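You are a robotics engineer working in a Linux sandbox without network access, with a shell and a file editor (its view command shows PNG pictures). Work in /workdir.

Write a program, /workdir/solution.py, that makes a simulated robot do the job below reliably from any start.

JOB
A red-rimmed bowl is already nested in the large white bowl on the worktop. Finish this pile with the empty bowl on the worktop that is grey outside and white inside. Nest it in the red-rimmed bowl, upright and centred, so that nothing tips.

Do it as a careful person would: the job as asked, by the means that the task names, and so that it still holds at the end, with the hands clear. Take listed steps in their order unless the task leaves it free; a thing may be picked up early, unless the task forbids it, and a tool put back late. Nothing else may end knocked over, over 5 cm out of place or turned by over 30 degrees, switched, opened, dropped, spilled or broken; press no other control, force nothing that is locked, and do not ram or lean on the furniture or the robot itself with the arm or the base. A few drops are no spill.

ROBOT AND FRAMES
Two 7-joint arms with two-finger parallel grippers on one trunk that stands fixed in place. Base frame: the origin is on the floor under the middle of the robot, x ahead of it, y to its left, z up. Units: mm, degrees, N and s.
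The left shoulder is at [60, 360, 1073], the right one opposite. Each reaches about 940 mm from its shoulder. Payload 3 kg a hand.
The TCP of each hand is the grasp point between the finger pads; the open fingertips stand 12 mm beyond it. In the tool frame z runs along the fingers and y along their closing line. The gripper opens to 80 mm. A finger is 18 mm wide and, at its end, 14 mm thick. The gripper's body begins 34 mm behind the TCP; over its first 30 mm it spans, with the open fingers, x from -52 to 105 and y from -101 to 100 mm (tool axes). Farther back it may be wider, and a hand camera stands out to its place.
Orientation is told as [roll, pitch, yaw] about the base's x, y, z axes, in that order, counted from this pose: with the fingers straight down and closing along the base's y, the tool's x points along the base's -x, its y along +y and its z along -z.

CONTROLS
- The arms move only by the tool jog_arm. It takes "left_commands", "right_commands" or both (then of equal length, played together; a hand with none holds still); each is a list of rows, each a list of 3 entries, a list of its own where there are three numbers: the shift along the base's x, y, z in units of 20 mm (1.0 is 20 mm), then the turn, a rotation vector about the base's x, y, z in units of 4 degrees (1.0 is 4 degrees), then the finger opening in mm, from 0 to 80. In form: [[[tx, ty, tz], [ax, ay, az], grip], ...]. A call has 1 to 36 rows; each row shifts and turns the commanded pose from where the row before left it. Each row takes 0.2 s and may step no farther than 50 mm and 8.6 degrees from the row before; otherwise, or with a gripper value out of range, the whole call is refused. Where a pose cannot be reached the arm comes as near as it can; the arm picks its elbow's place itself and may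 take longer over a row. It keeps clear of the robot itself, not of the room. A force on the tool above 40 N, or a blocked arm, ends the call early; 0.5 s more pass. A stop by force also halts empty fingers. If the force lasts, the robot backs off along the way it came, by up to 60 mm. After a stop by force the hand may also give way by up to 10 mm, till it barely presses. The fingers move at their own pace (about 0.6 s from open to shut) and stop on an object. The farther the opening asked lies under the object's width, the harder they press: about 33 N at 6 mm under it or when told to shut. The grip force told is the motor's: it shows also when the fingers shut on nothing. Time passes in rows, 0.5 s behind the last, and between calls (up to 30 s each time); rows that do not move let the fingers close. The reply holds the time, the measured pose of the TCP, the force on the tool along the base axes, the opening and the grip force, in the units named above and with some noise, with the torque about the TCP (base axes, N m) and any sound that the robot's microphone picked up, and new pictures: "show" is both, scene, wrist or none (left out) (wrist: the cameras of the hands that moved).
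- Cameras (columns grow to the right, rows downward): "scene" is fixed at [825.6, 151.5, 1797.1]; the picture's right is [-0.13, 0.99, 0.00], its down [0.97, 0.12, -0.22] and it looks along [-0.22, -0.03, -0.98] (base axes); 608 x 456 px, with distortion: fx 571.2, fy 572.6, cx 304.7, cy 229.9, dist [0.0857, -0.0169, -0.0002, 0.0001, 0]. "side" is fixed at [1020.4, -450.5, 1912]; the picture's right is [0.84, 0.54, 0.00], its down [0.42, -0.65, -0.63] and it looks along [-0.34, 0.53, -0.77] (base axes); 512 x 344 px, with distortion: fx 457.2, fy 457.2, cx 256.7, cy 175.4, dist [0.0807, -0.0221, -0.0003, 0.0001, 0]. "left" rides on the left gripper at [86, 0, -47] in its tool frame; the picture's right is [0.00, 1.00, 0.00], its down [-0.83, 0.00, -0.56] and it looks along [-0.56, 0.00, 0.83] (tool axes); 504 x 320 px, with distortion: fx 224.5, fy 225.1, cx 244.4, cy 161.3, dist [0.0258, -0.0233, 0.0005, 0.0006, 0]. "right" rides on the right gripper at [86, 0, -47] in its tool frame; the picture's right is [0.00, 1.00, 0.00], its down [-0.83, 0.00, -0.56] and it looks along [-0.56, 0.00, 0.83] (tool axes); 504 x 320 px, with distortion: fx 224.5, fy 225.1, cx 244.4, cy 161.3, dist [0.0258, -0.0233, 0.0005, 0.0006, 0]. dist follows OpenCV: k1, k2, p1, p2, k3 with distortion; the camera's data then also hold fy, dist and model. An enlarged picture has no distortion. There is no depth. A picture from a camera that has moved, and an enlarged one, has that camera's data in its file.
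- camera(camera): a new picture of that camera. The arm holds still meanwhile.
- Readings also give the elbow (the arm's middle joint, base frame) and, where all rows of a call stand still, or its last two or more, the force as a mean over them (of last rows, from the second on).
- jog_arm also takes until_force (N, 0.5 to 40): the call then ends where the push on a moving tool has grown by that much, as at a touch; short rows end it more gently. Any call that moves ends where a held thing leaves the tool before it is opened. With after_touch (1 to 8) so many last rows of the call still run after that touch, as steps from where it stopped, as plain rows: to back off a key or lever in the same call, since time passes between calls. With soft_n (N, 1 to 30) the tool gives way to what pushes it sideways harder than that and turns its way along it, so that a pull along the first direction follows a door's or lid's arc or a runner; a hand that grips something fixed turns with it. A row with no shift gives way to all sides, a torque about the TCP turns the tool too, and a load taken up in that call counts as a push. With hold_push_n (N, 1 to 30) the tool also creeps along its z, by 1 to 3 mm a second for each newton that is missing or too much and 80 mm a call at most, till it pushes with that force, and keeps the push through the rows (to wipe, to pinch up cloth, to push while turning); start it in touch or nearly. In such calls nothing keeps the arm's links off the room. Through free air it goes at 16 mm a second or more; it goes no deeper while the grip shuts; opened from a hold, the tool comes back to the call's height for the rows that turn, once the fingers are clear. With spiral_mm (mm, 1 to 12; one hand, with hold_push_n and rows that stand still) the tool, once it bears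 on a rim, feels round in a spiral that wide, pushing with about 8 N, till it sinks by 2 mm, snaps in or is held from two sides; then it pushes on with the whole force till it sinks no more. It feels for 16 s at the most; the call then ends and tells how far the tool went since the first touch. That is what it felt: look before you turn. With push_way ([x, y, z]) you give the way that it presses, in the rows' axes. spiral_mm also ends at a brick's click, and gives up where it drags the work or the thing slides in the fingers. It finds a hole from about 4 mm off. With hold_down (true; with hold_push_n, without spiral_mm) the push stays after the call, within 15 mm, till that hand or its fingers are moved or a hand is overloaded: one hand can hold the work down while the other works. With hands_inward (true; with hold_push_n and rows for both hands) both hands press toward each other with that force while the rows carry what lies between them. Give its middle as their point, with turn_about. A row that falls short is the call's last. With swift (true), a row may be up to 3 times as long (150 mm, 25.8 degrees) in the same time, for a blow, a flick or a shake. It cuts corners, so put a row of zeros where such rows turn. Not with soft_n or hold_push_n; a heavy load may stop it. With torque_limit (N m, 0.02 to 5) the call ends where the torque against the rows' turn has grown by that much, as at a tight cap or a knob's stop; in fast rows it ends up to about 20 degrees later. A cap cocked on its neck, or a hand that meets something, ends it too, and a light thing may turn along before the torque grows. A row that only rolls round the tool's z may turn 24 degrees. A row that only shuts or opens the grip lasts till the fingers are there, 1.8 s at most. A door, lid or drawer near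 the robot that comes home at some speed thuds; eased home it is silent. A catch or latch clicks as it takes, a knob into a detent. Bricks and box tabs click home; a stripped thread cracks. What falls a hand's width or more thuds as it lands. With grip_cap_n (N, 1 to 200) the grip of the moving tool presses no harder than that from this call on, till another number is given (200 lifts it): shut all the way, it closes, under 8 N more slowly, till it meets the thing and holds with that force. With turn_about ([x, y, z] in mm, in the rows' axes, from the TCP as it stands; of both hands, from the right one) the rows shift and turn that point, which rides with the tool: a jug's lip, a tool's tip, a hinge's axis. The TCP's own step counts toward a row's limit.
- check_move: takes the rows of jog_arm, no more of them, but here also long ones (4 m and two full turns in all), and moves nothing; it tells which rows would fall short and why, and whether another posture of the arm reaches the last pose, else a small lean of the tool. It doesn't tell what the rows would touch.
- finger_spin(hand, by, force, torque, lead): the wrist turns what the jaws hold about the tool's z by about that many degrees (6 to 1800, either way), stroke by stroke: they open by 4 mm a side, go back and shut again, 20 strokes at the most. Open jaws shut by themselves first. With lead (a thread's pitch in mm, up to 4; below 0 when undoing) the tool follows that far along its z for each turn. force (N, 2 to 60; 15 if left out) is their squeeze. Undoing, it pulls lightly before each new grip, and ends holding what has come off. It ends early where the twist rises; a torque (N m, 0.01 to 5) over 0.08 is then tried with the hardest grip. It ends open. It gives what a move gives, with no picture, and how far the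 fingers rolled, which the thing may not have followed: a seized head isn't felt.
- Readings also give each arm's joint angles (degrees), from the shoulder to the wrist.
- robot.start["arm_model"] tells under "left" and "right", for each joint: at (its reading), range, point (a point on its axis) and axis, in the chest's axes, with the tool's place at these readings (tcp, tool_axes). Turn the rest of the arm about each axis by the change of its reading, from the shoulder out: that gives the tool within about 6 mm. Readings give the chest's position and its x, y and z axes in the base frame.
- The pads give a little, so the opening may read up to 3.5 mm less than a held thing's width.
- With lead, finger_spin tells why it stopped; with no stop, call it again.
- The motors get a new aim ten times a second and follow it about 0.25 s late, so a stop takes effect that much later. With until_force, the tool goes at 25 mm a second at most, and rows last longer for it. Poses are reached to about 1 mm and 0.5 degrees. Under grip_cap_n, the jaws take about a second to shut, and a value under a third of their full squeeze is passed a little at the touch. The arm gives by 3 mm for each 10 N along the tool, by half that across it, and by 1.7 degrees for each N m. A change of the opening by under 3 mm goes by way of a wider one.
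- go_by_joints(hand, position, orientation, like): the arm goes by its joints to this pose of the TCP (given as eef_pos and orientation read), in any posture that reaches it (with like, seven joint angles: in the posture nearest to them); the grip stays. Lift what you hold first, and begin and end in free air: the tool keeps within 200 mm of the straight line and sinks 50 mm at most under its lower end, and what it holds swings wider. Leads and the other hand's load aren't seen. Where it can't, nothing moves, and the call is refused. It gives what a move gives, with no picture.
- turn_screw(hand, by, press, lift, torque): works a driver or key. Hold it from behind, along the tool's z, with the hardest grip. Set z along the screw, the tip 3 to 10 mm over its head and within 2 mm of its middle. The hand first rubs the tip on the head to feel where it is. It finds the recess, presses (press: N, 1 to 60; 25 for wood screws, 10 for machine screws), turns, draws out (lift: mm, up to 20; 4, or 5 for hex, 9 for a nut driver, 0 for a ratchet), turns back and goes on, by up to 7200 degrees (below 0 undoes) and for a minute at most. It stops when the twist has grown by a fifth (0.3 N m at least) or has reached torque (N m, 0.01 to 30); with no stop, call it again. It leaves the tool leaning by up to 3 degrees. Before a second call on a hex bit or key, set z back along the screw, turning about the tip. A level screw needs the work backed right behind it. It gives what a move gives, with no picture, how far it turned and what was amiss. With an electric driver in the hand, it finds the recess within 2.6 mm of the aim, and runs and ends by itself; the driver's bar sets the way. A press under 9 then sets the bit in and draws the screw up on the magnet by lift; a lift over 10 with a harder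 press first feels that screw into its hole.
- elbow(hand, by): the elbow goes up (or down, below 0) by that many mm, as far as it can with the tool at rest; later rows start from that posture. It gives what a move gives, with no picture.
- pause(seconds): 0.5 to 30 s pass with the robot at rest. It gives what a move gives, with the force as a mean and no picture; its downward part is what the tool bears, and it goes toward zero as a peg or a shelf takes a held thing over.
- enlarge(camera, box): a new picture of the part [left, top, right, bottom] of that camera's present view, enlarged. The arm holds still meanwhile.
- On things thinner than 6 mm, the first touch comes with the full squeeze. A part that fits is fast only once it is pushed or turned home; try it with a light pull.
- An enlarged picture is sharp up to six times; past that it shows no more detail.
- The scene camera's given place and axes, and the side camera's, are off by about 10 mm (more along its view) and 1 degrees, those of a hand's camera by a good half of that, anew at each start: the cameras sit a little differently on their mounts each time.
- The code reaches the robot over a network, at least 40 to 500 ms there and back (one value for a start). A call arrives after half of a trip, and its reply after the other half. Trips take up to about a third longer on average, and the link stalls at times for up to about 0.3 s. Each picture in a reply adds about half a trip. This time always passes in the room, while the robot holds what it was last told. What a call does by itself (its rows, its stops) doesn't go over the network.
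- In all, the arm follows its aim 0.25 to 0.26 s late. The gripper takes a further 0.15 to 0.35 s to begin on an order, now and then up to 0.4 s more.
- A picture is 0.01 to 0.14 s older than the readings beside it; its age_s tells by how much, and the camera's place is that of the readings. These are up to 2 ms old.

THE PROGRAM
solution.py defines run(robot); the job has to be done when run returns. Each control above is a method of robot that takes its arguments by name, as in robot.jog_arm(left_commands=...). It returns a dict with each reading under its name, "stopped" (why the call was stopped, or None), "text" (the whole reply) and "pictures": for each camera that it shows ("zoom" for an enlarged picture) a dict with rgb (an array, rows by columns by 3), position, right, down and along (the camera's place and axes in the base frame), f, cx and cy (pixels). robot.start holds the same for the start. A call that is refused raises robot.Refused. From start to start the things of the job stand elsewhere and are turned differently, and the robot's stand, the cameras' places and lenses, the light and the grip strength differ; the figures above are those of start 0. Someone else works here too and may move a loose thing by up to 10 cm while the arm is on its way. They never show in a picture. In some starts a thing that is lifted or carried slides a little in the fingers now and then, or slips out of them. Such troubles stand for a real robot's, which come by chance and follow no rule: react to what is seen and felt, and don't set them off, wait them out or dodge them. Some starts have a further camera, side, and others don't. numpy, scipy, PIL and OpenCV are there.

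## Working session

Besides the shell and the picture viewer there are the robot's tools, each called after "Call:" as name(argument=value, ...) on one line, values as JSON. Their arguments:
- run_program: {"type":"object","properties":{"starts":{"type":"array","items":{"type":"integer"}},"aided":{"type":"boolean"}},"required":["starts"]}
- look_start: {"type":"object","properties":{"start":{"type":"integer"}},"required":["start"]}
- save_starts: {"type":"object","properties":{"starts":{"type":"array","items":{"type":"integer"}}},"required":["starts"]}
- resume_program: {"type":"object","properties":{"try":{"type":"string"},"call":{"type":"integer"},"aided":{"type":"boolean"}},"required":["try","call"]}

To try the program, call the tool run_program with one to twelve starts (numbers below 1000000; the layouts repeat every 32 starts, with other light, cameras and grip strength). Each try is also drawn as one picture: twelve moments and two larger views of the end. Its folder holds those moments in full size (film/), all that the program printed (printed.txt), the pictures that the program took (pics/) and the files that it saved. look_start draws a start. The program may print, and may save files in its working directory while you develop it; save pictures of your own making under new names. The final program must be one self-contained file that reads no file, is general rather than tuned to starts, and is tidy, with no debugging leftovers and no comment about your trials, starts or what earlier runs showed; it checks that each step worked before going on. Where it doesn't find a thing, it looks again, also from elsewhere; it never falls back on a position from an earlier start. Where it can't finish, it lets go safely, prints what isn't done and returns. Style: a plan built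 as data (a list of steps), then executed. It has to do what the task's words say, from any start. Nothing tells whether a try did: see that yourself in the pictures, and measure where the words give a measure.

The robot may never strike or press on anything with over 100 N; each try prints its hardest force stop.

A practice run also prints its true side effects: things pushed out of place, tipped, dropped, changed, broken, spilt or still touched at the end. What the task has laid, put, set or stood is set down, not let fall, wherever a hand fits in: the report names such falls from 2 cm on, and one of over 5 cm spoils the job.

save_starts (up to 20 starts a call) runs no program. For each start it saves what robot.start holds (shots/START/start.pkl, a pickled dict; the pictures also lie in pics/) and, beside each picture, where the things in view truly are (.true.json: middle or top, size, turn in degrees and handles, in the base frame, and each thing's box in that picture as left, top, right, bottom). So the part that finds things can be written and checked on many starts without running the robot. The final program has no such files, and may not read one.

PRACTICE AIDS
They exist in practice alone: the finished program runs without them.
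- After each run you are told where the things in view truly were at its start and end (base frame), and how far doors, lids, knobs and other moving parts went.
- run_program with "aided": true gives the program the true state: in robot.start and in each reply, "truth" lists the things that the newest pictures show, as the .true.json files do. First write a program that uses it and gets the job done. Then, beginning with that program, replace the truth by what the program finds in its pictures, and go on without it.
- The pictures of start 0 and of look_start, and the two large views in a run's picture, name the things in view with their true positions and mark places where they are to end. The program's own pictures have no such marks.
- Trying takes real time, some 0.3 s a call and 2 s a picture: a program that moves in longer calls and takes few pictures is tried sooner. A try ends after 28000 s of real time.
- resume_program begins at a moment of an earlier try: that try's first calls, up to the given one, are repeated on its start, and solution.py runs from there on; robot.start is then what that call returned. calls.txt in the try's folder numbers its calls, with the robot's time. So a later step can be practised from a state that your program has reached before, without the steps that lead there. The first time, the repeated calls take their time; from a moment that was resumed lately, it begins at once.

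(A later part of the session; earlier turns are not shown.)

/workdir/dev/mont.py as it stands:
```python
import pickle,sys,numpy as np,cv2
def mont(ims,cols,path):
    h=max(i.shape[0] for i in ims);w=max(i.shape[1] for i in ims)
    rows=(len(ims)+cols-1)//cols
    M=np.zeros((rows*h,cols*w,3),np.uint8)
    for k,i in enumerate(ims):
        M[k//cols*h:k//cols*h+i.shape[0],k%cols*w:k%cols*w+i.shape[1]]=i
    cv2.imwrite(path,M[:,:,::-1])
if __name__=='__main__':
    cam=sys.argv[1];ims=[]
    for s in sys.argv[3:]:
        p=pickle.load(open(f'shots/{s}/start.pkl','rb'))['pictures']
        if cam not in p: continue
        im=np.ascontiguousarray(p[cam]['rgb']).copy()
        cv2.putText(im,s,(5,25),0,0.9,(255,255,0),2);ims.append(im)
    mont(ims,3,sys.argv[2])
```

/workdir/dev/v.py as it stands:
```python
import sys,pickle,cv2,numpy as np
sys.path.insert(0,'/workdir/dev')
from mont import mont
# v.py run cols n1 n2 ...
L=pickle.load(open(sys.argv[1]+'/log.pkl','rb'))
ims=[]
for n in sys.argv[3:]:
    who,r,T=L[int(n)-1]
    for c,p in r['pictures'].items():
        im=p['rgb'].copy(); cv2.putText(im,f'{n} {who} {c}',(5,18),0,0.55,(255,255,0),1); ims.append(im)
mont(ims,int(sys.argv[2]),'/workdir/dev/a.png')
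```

```bash
cd /workdir && grep -E "^[0-9]+ (grip_rim|lift_bowl|carry|free_hand|lower|pre|rise)" runs/016_start10/log.txt | cut -c1-210; tail -22 runs/016_start5/log.txt | cut -c1-180;  python dev/v.py runs/016_start5 2 22 28
```

```text
10 grip_rim t35 [560.7 228.8 914.2] [  18.1    0.0 -121.3] F [0.5 0.5 0.2] w 4.1  | [621.0, 190.0, 884.0] 0 [834.0, 57.0, 865.0] 0
11 lift_bowl t38 [560.6 228.8 926.0] [  17.8    0.0 -121.4] F [ 1.1 -1.1 -2.2] w 4.1  | [620.0, 190.0, 896.0] 0 [834.0, 57.0, 865.0] 0
12 lift_bowl t40 [ 561.4  228.8 1030.8] [  17.8    0.0 -121.4] F [-0.2  0.4 -3.2] w 3.5  | [622.0, 190.0, 999.0] 2 [834.0, 57.0, 865.0] 0
13 pre<act t44 [ 674.0  138.6 1031.8] [  17.5   -1.8 -109.1] F [ 0.1 -0.2 -3.7] w 3.5  | [741.0, 113.0, 1000.0] 0 [834.0, 57.0, 865.0] 0
14 pre<act t46 [ 673.8  138.7 1031.9] [  17.5   -1.8 -109.1] F [ 0.1  0.1 -0.5] w 8.9  | [712.0, 138.0, 898.0] 45 [836.0, 56.0, 865.0] 0
15 pre<act t48 [ 673.8  138.7 1032.0] [  17.5   -1.8 -109.1] F [-0.2 -0.0  0.1] w 0.0  | [712.0, 138.0, 898.0] 45 [836.0, 56.0, 865.0] 0
16 carry_to_pile<act t51 [ 749.7   89.8 1032.5] [  17.6   -1.9 -110.5] F [ 0.0  0.5 -0.1] w 0.0  | [712.0, 138.0, 898.0] 45 [836.0, 56.0, 865.0] 0
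29 grip_rim t97 [661.5  88.5 930.0] [  5.1 -44.2 -18.0] F [ 0.6 -1.4  1.6] w 3.0  | [709.0, 139.0, 898.0] 48 [836.0, 56.0, 865.0] 0
30 lift_bowl t100 [649.8  95.7 942.9] [  4.6 -44.7 -17.4] F [ 2.0 -2.5 -1.0] w 5.3  | [698.0, 141.0, 898.0] 36 [836.0, 56.0, 865.0] 0
31 lift_bowl t102 [ 649.5   96.6 1051.3] [  4.8 -44.2 -17.4] F [ 0.3  0.4 -0.3] w 0.1 the held thing left the to | [663.0, 77.0, 884.0] 0 [836.0, 56.0, 865.0] 0
35 grip_rim t118 [592.2  84.5 913.9] [ 17.7   0.2 -95.2] F [-0.2  0.3 -0.1] w 3.2  | [663.0, 77.0, 884.0] 0 [836.0, 56.0, 865.0] 0
36 lift_bowl t120 [577.5  85.9 924.9] [ 17.7   0.3 -95.2] F [-0.6  0.8 -3.2] w 3.2  | [649.0, 79.0, 890.0] 0 [836.0, 56.0, 865.0] 0
37 lift_bowl t123 [ 577.5   86.5 1029.5] [ 18.0   0.2 -95.2] F [-0.0  0.7  0.2] w 0.0  the held thing left the t | [598.0, 84.0, 884.0] 0 [836.0, 56.0, 865.0] 0
41 grip_rim t136 [526.8  94.6 914.2] [ 17.7  -0.2 -97.1] F [ 0.4 -0.2  0.5] w 3.1  | [597.0, 84.0, 884.0] 0 [836.0, 56.0, 865.0] 0
42 lift_bowl t138 [526.9  94.3 926.7] [ 18.2  -0.3 -97.1] F [ 0.0  0.0 -3.4] w 3.1  | [597.0, 84.0, 897.0] 1 [836.0, 56.0, 865.0] 0
43 lift_bowl t141 [ 526.8   93.9 1031.3] [ 18.1  -0.2 -97.1] F [-0.2 -0.1 -0.3] w 0.0  | [18853.0, -8428.0, -60030.0] 154 [836.0, 56.0, 865.0] 0
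      see red- 7056 [867.0  88.6 930.9   2.5  -3.0] 0.41 74/120 4/40
      mount [ 3.5 -0.8 -7.7 -0.7  1.0  0.3] [872.5  89.0 942.0   0.0   0.0]
21 measure_bowl t61 [ 766.2  154.8 1042.1] [  18.0    0.2 -108.2] F [-0.1  0.1 -0.2] w 56.4  | [875.0, 87.0, 909.0] 4 [872.0, 89.0, 865.0] 0
      see grey 17161 None
      see grey 18259 [873.4  88.4 945.0  -3.9   2.8] 1.00 120/120 40/40
22 inspect<level_bowl t63 [ 789.5  143.6 1051.7] [  18.0    0.3 -108.3] F [ 0.3 -0.1  0.1] w 56.4  | [875.0, 87.0, 909.0] 4 [872.0, 89.0, 865.0] 0
      see red- 12321 None
23 spot<sightings camera {'camera': 'scene'}
      see red- 52828 [882.4  82.5 930.5  -2.9  -0.0] 0.79 85/120 36/40
24 measure_pile t66 [ 796.1  139.1 1066.1] [  18.0    0.3 -108.3] F [ 0.1 -0.1  0.2] w 56.4  | [875.0, 87.0, 909.0] 4 [872.0, 89.0, 865.0] 0
      see red- 59049 [868.1  87.1 936.4  -0.2   4.0] 0.57 76/120 19/40
25 measure_pile t71 [ 781.7  143.2 1064.8] [  0.0 -18.0 -18.6] F [ 0.0  0.0 -0.1] w 56.4  | [875.0, 87.0, 909.0] 4 [872.0, 89.0, 865.0] 0
      see red- 7056 [873.6  80.6 936.6   1.1  -0.1] 0.62 91/120 13/34
26 measure_pile t76 [ 786.8  136.8 1065.6] [  18.1    0.0 -108.7] F [-0.1  0.1  0.1] w 56.4  | [875.0, 87.0, 909.0] 4 [872.0, 89.0, 865.0] 0
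      see red- 7056 [867.3  88.2 930.0   1.2  -3.4] 0.53 74/120 16/40
      mount [ 3.3 -0.8 -8.0 -0.7  1.1  0.2] [872.8  89.2 942.0   0.0   0.0]
27 measure_bowl t78 [ 786.9  144.9 1041.2] [  18.1   -0.1 -108.7] F [0.3 0.3 0.0] w 56.4  | [875.0, 87.0, 909.0] 4 [872.0, 89.0, 865.0] 0
      see grey 17161 None
      see grey 18259 [873.2  88.9 945.2  -3.8   2.7] 0.96 120/120 36/40
28 inspect<level_bowl t80 [ 789.8  143.7 1051.2] [  18.1    0.0 -108.2] F [ 0.1  0.2 -0.1] w 56.4  | [875.0, 87.0, 909.0] 4 [872.0, 89.0, 865.0] 0
      see red- 12321 None
29 withdraw t85 [ 478.4  360.8 1241.4] [  18.0    0.1 -108.3] F [-0.2  0.1  0.2] w 79.9  | [875.0, 87.0, 909.0] 4 [872.0, 89.0, 865.0] 0
```

```bash
cd /workdir && for r in runs/009_* runs/01[0-6]_*; do echo -n "${r#runs/} "; grep -A1 "inspect" $r/log.txt | grep "see red" | awk '{printf "%s ",$(NF-1)}'; echo -n " | "; grep -m3 -A1 "measure_pile t" $r/log.txt | grep "see red" | awk '{printf "%s ",$(NF-1)}'; grep -m1 mount $r/log.txt; done | grep -v "^012"
```

```text
009_start0 105/120  | 120/120 119/120 117/120       mount [-2.5 -3.6 -4.2 -0.1  0.2 -0.3] [834.7  57.7 942.0   0.0   0.0]
009_start72 96/120  | 96/120 114/120 97/120       mount [-2.2 -1.9 -6.9 -0.3  0.2 -0.0] [906.3 -14.4 942.0   0.0   0.0]
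009_start73 93/120  | 106/120 120/120 107/120       mount [ -7.2  -5.4 -10.1   0.0   0.1  -0.1] [904.4 -14.2 942.0   0.0   0.0]
009_start74 104/120  | 105/120 116/120 104/120       mount [ 0.0  2.4  3.4 -0.7  0.3 -0.3] [836.5  56.7 942.0   0.0   0.0]
009_start75 95/120  | 101/120 111/120 98/120       mount [ 2.5 -0.2  8.1  0.4  0.3  0.0] [870.0  22.3 942.0   0.0   0.0]
009_start76 101/120  | 118/120 120/120 120/120       mount [ 0.9  0.4 -2.3  0.4  0.7  0.1] [834.5  57.6 942.0   0.0   0.0]
009_start77 108/120 103/120  | 120/120 120/120 119/120       mount [-8.6 -3.6  0.2 -0.5  0.4  0.0] [870.7  21.6 942.0   0.0   0.0]
009_start78 116/120  | 120/120 120/120 120/120       mount [ 2.9 -1.4 -6.0  0.4  0.5 -0.1] [870.0  92.9 942.0   0.0   0.0]
009_start79 97/120 94/120  | 108/120 120/120 109/120       mount [-2.8 -0.4  5.1 -0.1  0.1 -0.1] [870.4  22.3 942.0   0.0   0.0]
010_start0 100/120 92/120  | 120/120 119/120 118/120       mount [-2.5 -3.6 -4.2 -0.1  0.2 -0.3] [834.5  57.9 942.0   0.0   0.0]
010_start2  | 96/120 113/120 93/120       mount [-2.7 -2.5  3.6  0.2  0.3  0.1] [868.8  20.8 942.0   0.0   0.0]
010_start3 92/120  | 95/120 116/120 97/120       mount [-3.8  0.2 -3.6 -0.0  0.5  0.4] [869.5  21.5 942.0   0.0   0.0]
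010_start4 102/120  | 99/120 117/120 100/120       mount [-2.3 -4.7  3.6  0.1  0.3  0.0] [904.6 -13.6 942.0   0.0   0.0]
010_start8 110/120 106/120  | 117/120 118/120 116/120       mount [ 0.7  2.9  7.3 -0.6  0.8  0.3] [905.6 -12.8 942.0   0.0   0.0]
010_start9  | 99/120 110/120 98/120       mount [-7.7  3.9  9.9 -0.1 -0.1  0.0] [905.1 -13.6 942.0   0.0   0.0]
011_start0 98/120  | 120/120 119/120 117/120       mount [-2.6 -3.5 -4.1 -0.1  0.2 -0.3] [834.7  57.8 942.0   0.0   0.0]
011_start12 103/120 100/120  | 106/120 118/120 114/120       mount [-4.1  5.8  0.3 -0.4  0.6  0.3] [835.2  55.6 942.0   0.0   0.0]
011_start2 98/120 94/120  | 94/120 114/120 91/120       mount [-2.6 -2.4  3.6  0.2  0.2  0.2] [868.7  20.7 942.0   0.0   0.0]
011_start67 107/120  | 102/102 120/120 115/120       mount [ 0.7  3.5 18.6 -0.8  0.2 -0.2] [870.2  22.6 942.0   0.0   0.0]
011_start71 105/120 100/120  | 120/120 120/120 120/120       mount [  1.6  -1.3 -12.3  -0.6   0.4  -0.2] [869.8  90.5 942.0   0.0   0.0]
013_start2 96/120  | 91/120 112/120 94/120       mount [-2.9 -2.4  3.5  0.2  0.3  0.2] [870.3  18.3 942.0   0.0   0.0]
014_start11  | 114/120 119/120 120/120       mount [-3.9 -0.2 -2.2 -0.0  0.4 -0.0] [869.9  22.2 942.0   0.0   0.0]
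014_start13 105/120  | 106/120 120/120 112/120       mount [-1.5 -1.6  1.4 -0.6  0.3 -0.1] [870.0  22.2 942.0   0.0   0.0]
014_start3 85/120  | 94/120 116/120 96/120       mount [-3.9  0.2 -3.5 -0.0  0.5  0.4] [869.5  21.5 942.0   0.0   0.0]
014_start5 12321 85/120 84/120  | 106/120 113/120 116/120       mount [ 4.4  2.0 -7.0  0.1  0.7  0.2] [870.6  91.6 942.0   0.0   0.0]
014_start6  | 106/120 114/120 96/120       mount [-0.9 -0.6  9.0 -0.0  0.2 -0.0] [871.0  22.1 942.0   0.0   0.0]
014_start7  | 91/120 104/120 88/120       mount [ 0.6 -1.3  8.5 -0.1 -0.1 -0.1] [870.8  92.4 942.0   0.0   0.0]
015_start1 95/120  | 96/120 107/120 94/120       mount [ 0.8 -3.4  5.4 -0.3  0.2 -0.1] [870.0  20.7 942.0   0.0   0.0]
015_start11 102/120 101/120  | 115/120 120/120 120/120       mount [-4.0 -0.4 -2.2 -0.0  0.4 -0.0] [869.8  22.3 942.0   0.0   0.0]
015_start2 99/120 99/120  | 95/120 112/120 94/120       mount [-2.7 -2.5  3.6  0.2  0.3  0.2] [868.8  20.7 942.0   0.0   0.0]
015_start4 99/120 92/120  | 96/120 116/120 97/120       mount [-2.2 -4.7  3.6  0.2  0.3  0.1] [904.8 -13.4 942.0   0.0   0.0]
015_start6 103/120  | 105/120 114/120 95/120       mount [-1.0 -0.7  9.0 -0.0  0.3 -0.1] [871.0  22.1 942.0   0.0   0.0]
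015_start7  | 92/120 105/120 88/120       mount [ 0.5 -1.3  8.3 -0.0 -0.1 -0.1] [870.7  92.6 942.0   0.0   0.0]
015_start9 90/120 90/120  | 93/120 113/120 95/120       mount [-8.4  3.4  9.8 -0.2  0.1  0.1] [905.6 -13.3 942.0   0.0   0.0]
016_start1 94/120 93/120  | 97/120 105/120 94/120       mount [ 0.7 -3.0  5.6 -0.3  0.3 -0.0] [870.1  20.4 942.0   0.0   0.0]
016_start10  | 120/120 120/120 120/120       mount [ 1.1 -1.4 -0.1 -0.1  0.0 -0.1] [834.6  58.2 942.0   0.0   0.0]
016_start2 94/120 94/120  | 95/120 113/120 93/120       mount [-2.5 -2.4  3.6  0.2  0.2  0.2] [868.7  20.6 942.0   0.0   0.0]
016_start5 12321 12321  | 109/120 112/120 115/120       mount [ 4.3  1.9 -6.9  0.1  0.7  0.2] [870.7  91.7 942.0   0.0   0.0]
016_start7 89/120  | 92/120 106/120 89/120       mount [ 0.3 -1.6  8.2 -0.1 -0.1 -0.0] [870.6  92.6 942.0   0.0   0.0]
016_start8 119/120  | 114/120 117/120 115/120       mount [ 0.8  2.9  7.3 -0.6  0.8  0.3] [905.6 -12.8 942.0   0.0   0.0]
```

View /workdir/dev/a.png

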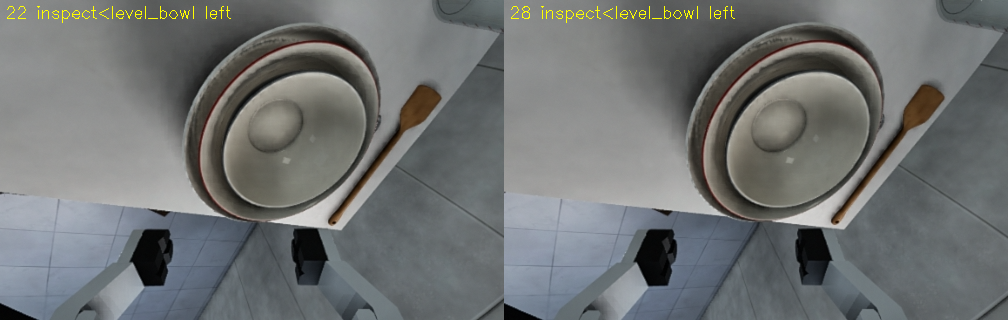

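```bash
cd /workdir && wc -l dev/part1.py dev/part2.py dev/hook.py && cat dev/part1.py
```

```text
  259 dev/part1.py
  511 dev/part2.py
   39 dev/hook.py
  809 total
"""Nest the grey bowl in the red-rimmed bowl that stands in the large white bowl.

Both bowls are found by fitting their rims and floors to the pictures. One hand pinches the
grey bowl's rim, lowers it into the pile till it touches, lets go, and presses the rim level
if it is left leaning. The steps are listed in PLAN. Units: mm, degrees and N, base frame.

A bowl's pose is [x, y, z of the middle of its rim, lean toward x, lean toward y].
"""
from collections import Counter, namedtuple
from contextlib import suppress
from itertools import chain

import cv2
import numpy as np
from scipy.ndimage import gaussian_filter1d, map_coordinates
from scipy.optimize import least_squares
from scipy.spatial.transform import Rotation

# rim, floor: radii of the two circles that show inside a bowl; depth: how far apart they are;
# top: height of the rim where the bowl stands; colour: weights of R, G, B under which the rim
# darkens outward; reverse: how much an edge counts that brightens instead.
Shape = namedtuple("Shape", "name rim floor depth top colour reverse")
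GREY = Shape("grey bowl", 73.5, 33.0, 58.2, 918.0, (0.75, 1.75, -1.5), 0.3)
RED = Shape("red-rimmed bowl", 93.5, 29.3, 76.6, 942.0, (-1.0, 2.0, 0.0), 0.0)

UP = np.array([0.0, 0.0, 1.0])


# ---------------------------------------------------------------- geometry

def unit(vectors):
    return vectors / (np.linalg.norm(vectors, axis=-1, keepdims=True) + 1e-12)


def turn(vector):
    return Rotation.from_rotvec(vector, degrees=True).as_matrix()


def grid(*ranges):
    return np.stack(np.meshgrid(*ranges, indexing="ij"), -1).reshape(-1, len(ranges)).astype(float)


def span(limit, step):
    return np.arange(-limit, limit + step / 2, step)


def axis_of(poses):
    lean = np.radians(poses[..., 3:])
    angle = np.linalg.norm(lean, axis=-1, keepdims=True)
    return np.concatenate([lean * np.sinc(angle / np.pi), np.cos(angle)], -1)


def pose_of(middle, axis):
    angle = np.degrees(np.arccos(np.clip(axis[..., 2:], -1, 1)))
    return np.concatenate([middle, unit(axis[..., :2]) * angle], -1)


def standing(shape, place):
    return np.r_[place[:2], shape.top, 0, 0]


def tilt_of(pose):
    return float(np.linalg.norm(pose[3:]))


def apart(one, other):
    return float(np.linalg.norm(one[:2] - other[:2]))


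def ring(poses, radius, depth=0.0, count=60):
    """Points of a circle round the bowl's axis, that far under its rim."""
    axis = axis_of(poses)[..., None, :]
    first = unit(np.cross([0.0, 1.0, 0.0], axis))
    angle = np.linspace(0, 2 * np.pi, count, endpoint=False)[:, None]
    spokes = np.cos(angle) * first + np.sin(angle) * np.cross(axis, first)
    return poses[..., None, :3] - depth * axis + radius * spokes


# ---------------------------------------------------------------- seeing

Edge = namedtuple("Edge", "circle found pixels outward weight hits seen")
# merit: the share of the circles in view that lies on edges; support: the same as a count, less the gaps
Fit = namedtuple("Fit", "pose view rim floor merit support")

LOOSE = np.array([20, 20, 20, 10, 10.0])
STANDING = np.array([20, 20, 0.3, 0.1, 0.1])


class View:
    """A picture with its camera; mount corrects the camera's place and turn, in its own axes."""

    def __init__(self, picture, mount=np.zeros(6)):
        self.picture = picture
        self.levels = np.log(picture["rgb"].astype(np.float32) + 20)
        self.clear = np.zeros(self.levels.shape[:2], np.uint8)
        self.clear[3:-3, 3:-3] = 1
        self.remount(mount)

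    def remount(self, mount):
        given = np.column_stack([self.picture[key] for key in ("right", "down", "along")])
        self.origin = self.picture["position"] + given @ mount[:3]
        self.axes = given @ turn(mount[3:])

    def project(self, points):
        lens = self.picture
        local = (points - self.origin) @ self.axes
        x, y = (local[..., k] / np.maximum(local[..., 2], 1.0) for k in (0, 1))
        k1, k2, p1, p2, k3 = lens.get("dist", np.zeros(5))
        rr = np.minimum(x * x + y * y, 2.5)
        gain = 1 + rr * (k1 + rr * (k2 + rr * k3))
        u = x * gain + 2 * p1 * x * y + p2 * (rr + 2 * x * x)
        v = y * gain + 2 * p2 * x * y + p1 * (rr + 2 * y * y)
        return np.stack([lens["cx"] + lens["f"] * u, lens["cy"] + lens.get("fy", lens["f"]) * v], -1)

    def lookup(self, image, pixels):
        at = np.clip(np.rint(pixels), 0, np.array(self.clear.shape[::-1]) - 1).astype(int)
        return image[at[..., 1], at[..., 0]]

    def outline(self, points):
        """Pixels of a circle, their outward normals, and which of them can be seen."""
        pixels = self.project(points)
        along = unit(np.roll(pixels, -1, axis=-2) - np.roll(pixels, 1, axis=-2))
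        return pixels, along[..., ::-1] * [-1, 1], self.lookup(self.clear, pixels) > 0

    def cover(self, points):
        """Disregard what lies behind the body that these points span."""
        corners = np.clip(self.project(points), -2000, 2000).astype(np.int32)
        cv2.fillConvexPoly(self.clear, cv2.convexHull(corners), 0)

    def signal(self, shape):
        return self.levels @ np.float32(shape.colour)


def rim_scores(view, shape, poses, blur):
    """For each pose, how well its rim lies along an edge (0 to 1)."""
    slope = -np.stack(np.gradient(cv2.GaussianBlur(view.signal(shape), (0, 0), blur))[::-1], -1)
    slope /= np.sqrt((slope ** 2).sum(-1, keepdims=True) + (0.006 / blur) ** 2)
    scores = []
    for part in np.array_split(poses, len(poses) // 4000 + 1):
        pixels, outward, seen = view.outline(ring(part, shape.rim, count=40))
        match = (view.lookup(slope, pixels) * outward).sum(-1)
        match = match ** 6 * np.where(match > 0, 1, shape.reverse)
        scores.append((match * seen).sum(-1) / np.maximum(seen.sum(-1), 22))
    return np.concatenate(scores)


def trace(view, shape, pose, reach, floor):
    """Edge points within reach (pixels) of the rim, a step, or of the floor ring, a dark line."""
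    circle = (shape.floor, shape.depth, 40) if floor else (shape.rim, 0.0, 120)
    points = ring(pose, *circle)
    pixels, outward, seen = view.outline(points)
    offsets = span(1.5 * reach + 3, 0.5)
    samples = (pixels[:, None, None] + outward[:, None, None] * offsets[:, None, None]
               + (outward[:, ::-1] * [1, -1])[:, None, None] * span(1.5, 1.5)[:, None])
    image = view.levels[..., 1] if floor else view.signal(shape)
    profile = map_coordinates(image, [samples[..., 1], samples[..., 0]], order=1, mode="nearest")
    width = max(2.4 if floor else 1.4, reach / 2)
    if floor:
        sight = view.origin - points
        through = points + sight * (shape.depth / (sight @ axis_of(pose)))[:, None]
        seen &= np.linalg.norm(through - pose[:3], axis=1) < shape.rim - 4
        response = 1.4 * width ** 2 * gaussian_filter1d(profile.mean(-1), width, order=2, truncate=6)
    else:
        response = -1.4 * width * gaussian_filter1d(profile.mean(-1), width, order=1)
    worth = np.where(response > 0, 1, 0 if floor else shape.reverse)
    response = np.abs(response)
    peak = (response > np.roll(response, 1, 1)) & (response >= np.roll(response, -1, 1))
    peak &= (np.abs(offsets) <= reach) & (response * worth > 0.006)
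    best = (peak * worth * np.minimum(response, 0.12) * np.exp(-(offsets / reach) ** 2)).argmax(1)
    found = seen & peak.any(1)
    before, top, after = (response[found, best[found] + k] for k in (-1, 0, 1))
    shift = offsets[best[found]] + 0.25 * (after - before) / (2 * top - before - after)
    hits = np.abs(shift) < reach * (0.8 if floor else 0.5)
    return Edge(circle, found, pixels[found] + outward[found] * shift[:, None], outward[found],
                np.minimum(top / 0.025, 1) * np.sqrt(worth[found, best[found]]), hits.sum(), seen.sum())


def misfit(view, pose, edges):
    return np.concatenate([
        ((view.project(ring(pose, *edge.circle)[edge.found]) - edge.pixels) * edge.outward).sum(-1)
        * edge.weight for edge in edges])


def softened(misses, scale):
    """Residuals in which stray points count for little."""
    return np.sign(misses) * scale * np.sqrt(np.log1p((misses / scale) ** 2))


def refine(view, shape, guess, slack, blur):
    pose = guess
    for reach in np.geomspace(3.5 * blur, 2, 4 if blur < 3 else 7):
        edges = [trace(view, shape, pose, reach, floor) for floor in (False, True)]
        pose = least_squares(
            lambda p: np.r_[softened(misfit(view, p, edges), reach / 3), (p - guess) / slack],
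            pose, max_nfev=8).x
    reach = 2.4 * np.clip(view.picture["f"] / np.linalg.norm(pose[:3] - view.origin), 1, 2)
    rim, floor = (trace(view, shape, pose, reach, floor) for floor in (False, True))
    hits, seen = rim.hits + 2 * floor.hits, rim.seen + 2 * floor.seen
    return Fit(pose, view, rim, floor, hits / max(seen, 40), hits - (seen - hits))


def upper_quartile(view, image, pose, radii):
    """Of the image's values along circles in the plane of the rim."""
    pixels = view.project(np.vstack([ring(pose, radius, count=120) for radius in radii]))
    values = view.lookup(image, pixels[view.lookup(view.clear, pixels) > 0])
    return np.percentile(values, 75) if len(values) else 0.0


def has_red_rim(view, pose):
    redness = view.levels[..., 0] - view.levels[..., 1]
    rim = max(upper_quartile(view, redness, pose, [RED.rim + k]) for k in range(-2, 4))
    return rim - upper_quartile(view, redness, pose, [RED.rim - 8]) > 0.12


def is_white_and_empty(view, pose):
    green = view.levels[..., 1]
    roughness = np.hypot(*np.gradient(cv2.GaussianBlur(green, (0, 0), 1.0)))
    return (upper_quartile(view, roughness, pose, [15, 30, 45, 60]) < 0.05
            and upper_quartile(view, green, pose, [30, 60]) > np.percentile(green, 75) - 1.0)


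def convincing(shape, fit, known):
    if shape is RED:
        return fit.rim.hits > 0.6 * max(fit.rim.seen, 20) and has_red_rim(fit.view, fit.pose)
    return fit.merit > 0.72 and (known or fit.floor.hits > 0.62 * max(fit.floor.seen, 20)
                                 and is_white_and_empty(fit.view, fit.pose))


def locate(view, shape, poses, slack=LOOSE, blur=1.5, tries=4, known=False):
    """The best fit of a bowl near any of the poses, or None. A known one needn't show its floor."""
    scores = rim_scores(view, shape, poses, blur)
    fits = []
    for _ in range(tries):
        guess = poses[scores.argmax()]
        fit = refine(view, shape, guess, slack, blur)
        if (np.abs(fit.pose - guess) < [45, 45, 45, 15, 15]).all() and convincing(shape, fit, known):
            fits.append(fit)
        scores[np.linalg.norm(poses - guess, axis=1) < 20 / blur] = 0
        if scores.max() < 0.2:
            break
    return max(fits, key=lambda fit: fit.support, default=None)


def around(pose, reach, step, rise=0):
    """Poses like this one, shifted by up to reach sideways and rise up or down."""
    return pose + grid(span(reach, step), span(reach, step), span(rise, 4), [0], [0])


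def calibrate(fits):
    """A hand camera's mount and the pile's pose, from views of it with the hand turned differently."""
    def residuals(x):
        misses = []
        for fit in fits:
            fit.view.remount(x[:6])
            misses.append(misfit(fit.view, standing(RED, x[6:]), [fit.rim, fit.floor]))
        return np.r_[softened(np.concatenate(misses), 2) / 2, x[:3] / [4, 4, 7], x[3:6] / 0.45]

    x = least_squares(residuals, np.r_[np.zeros(6), fits[-1].pose[:2]]).x
    return x[:6], standing(RED, x[6:])
```

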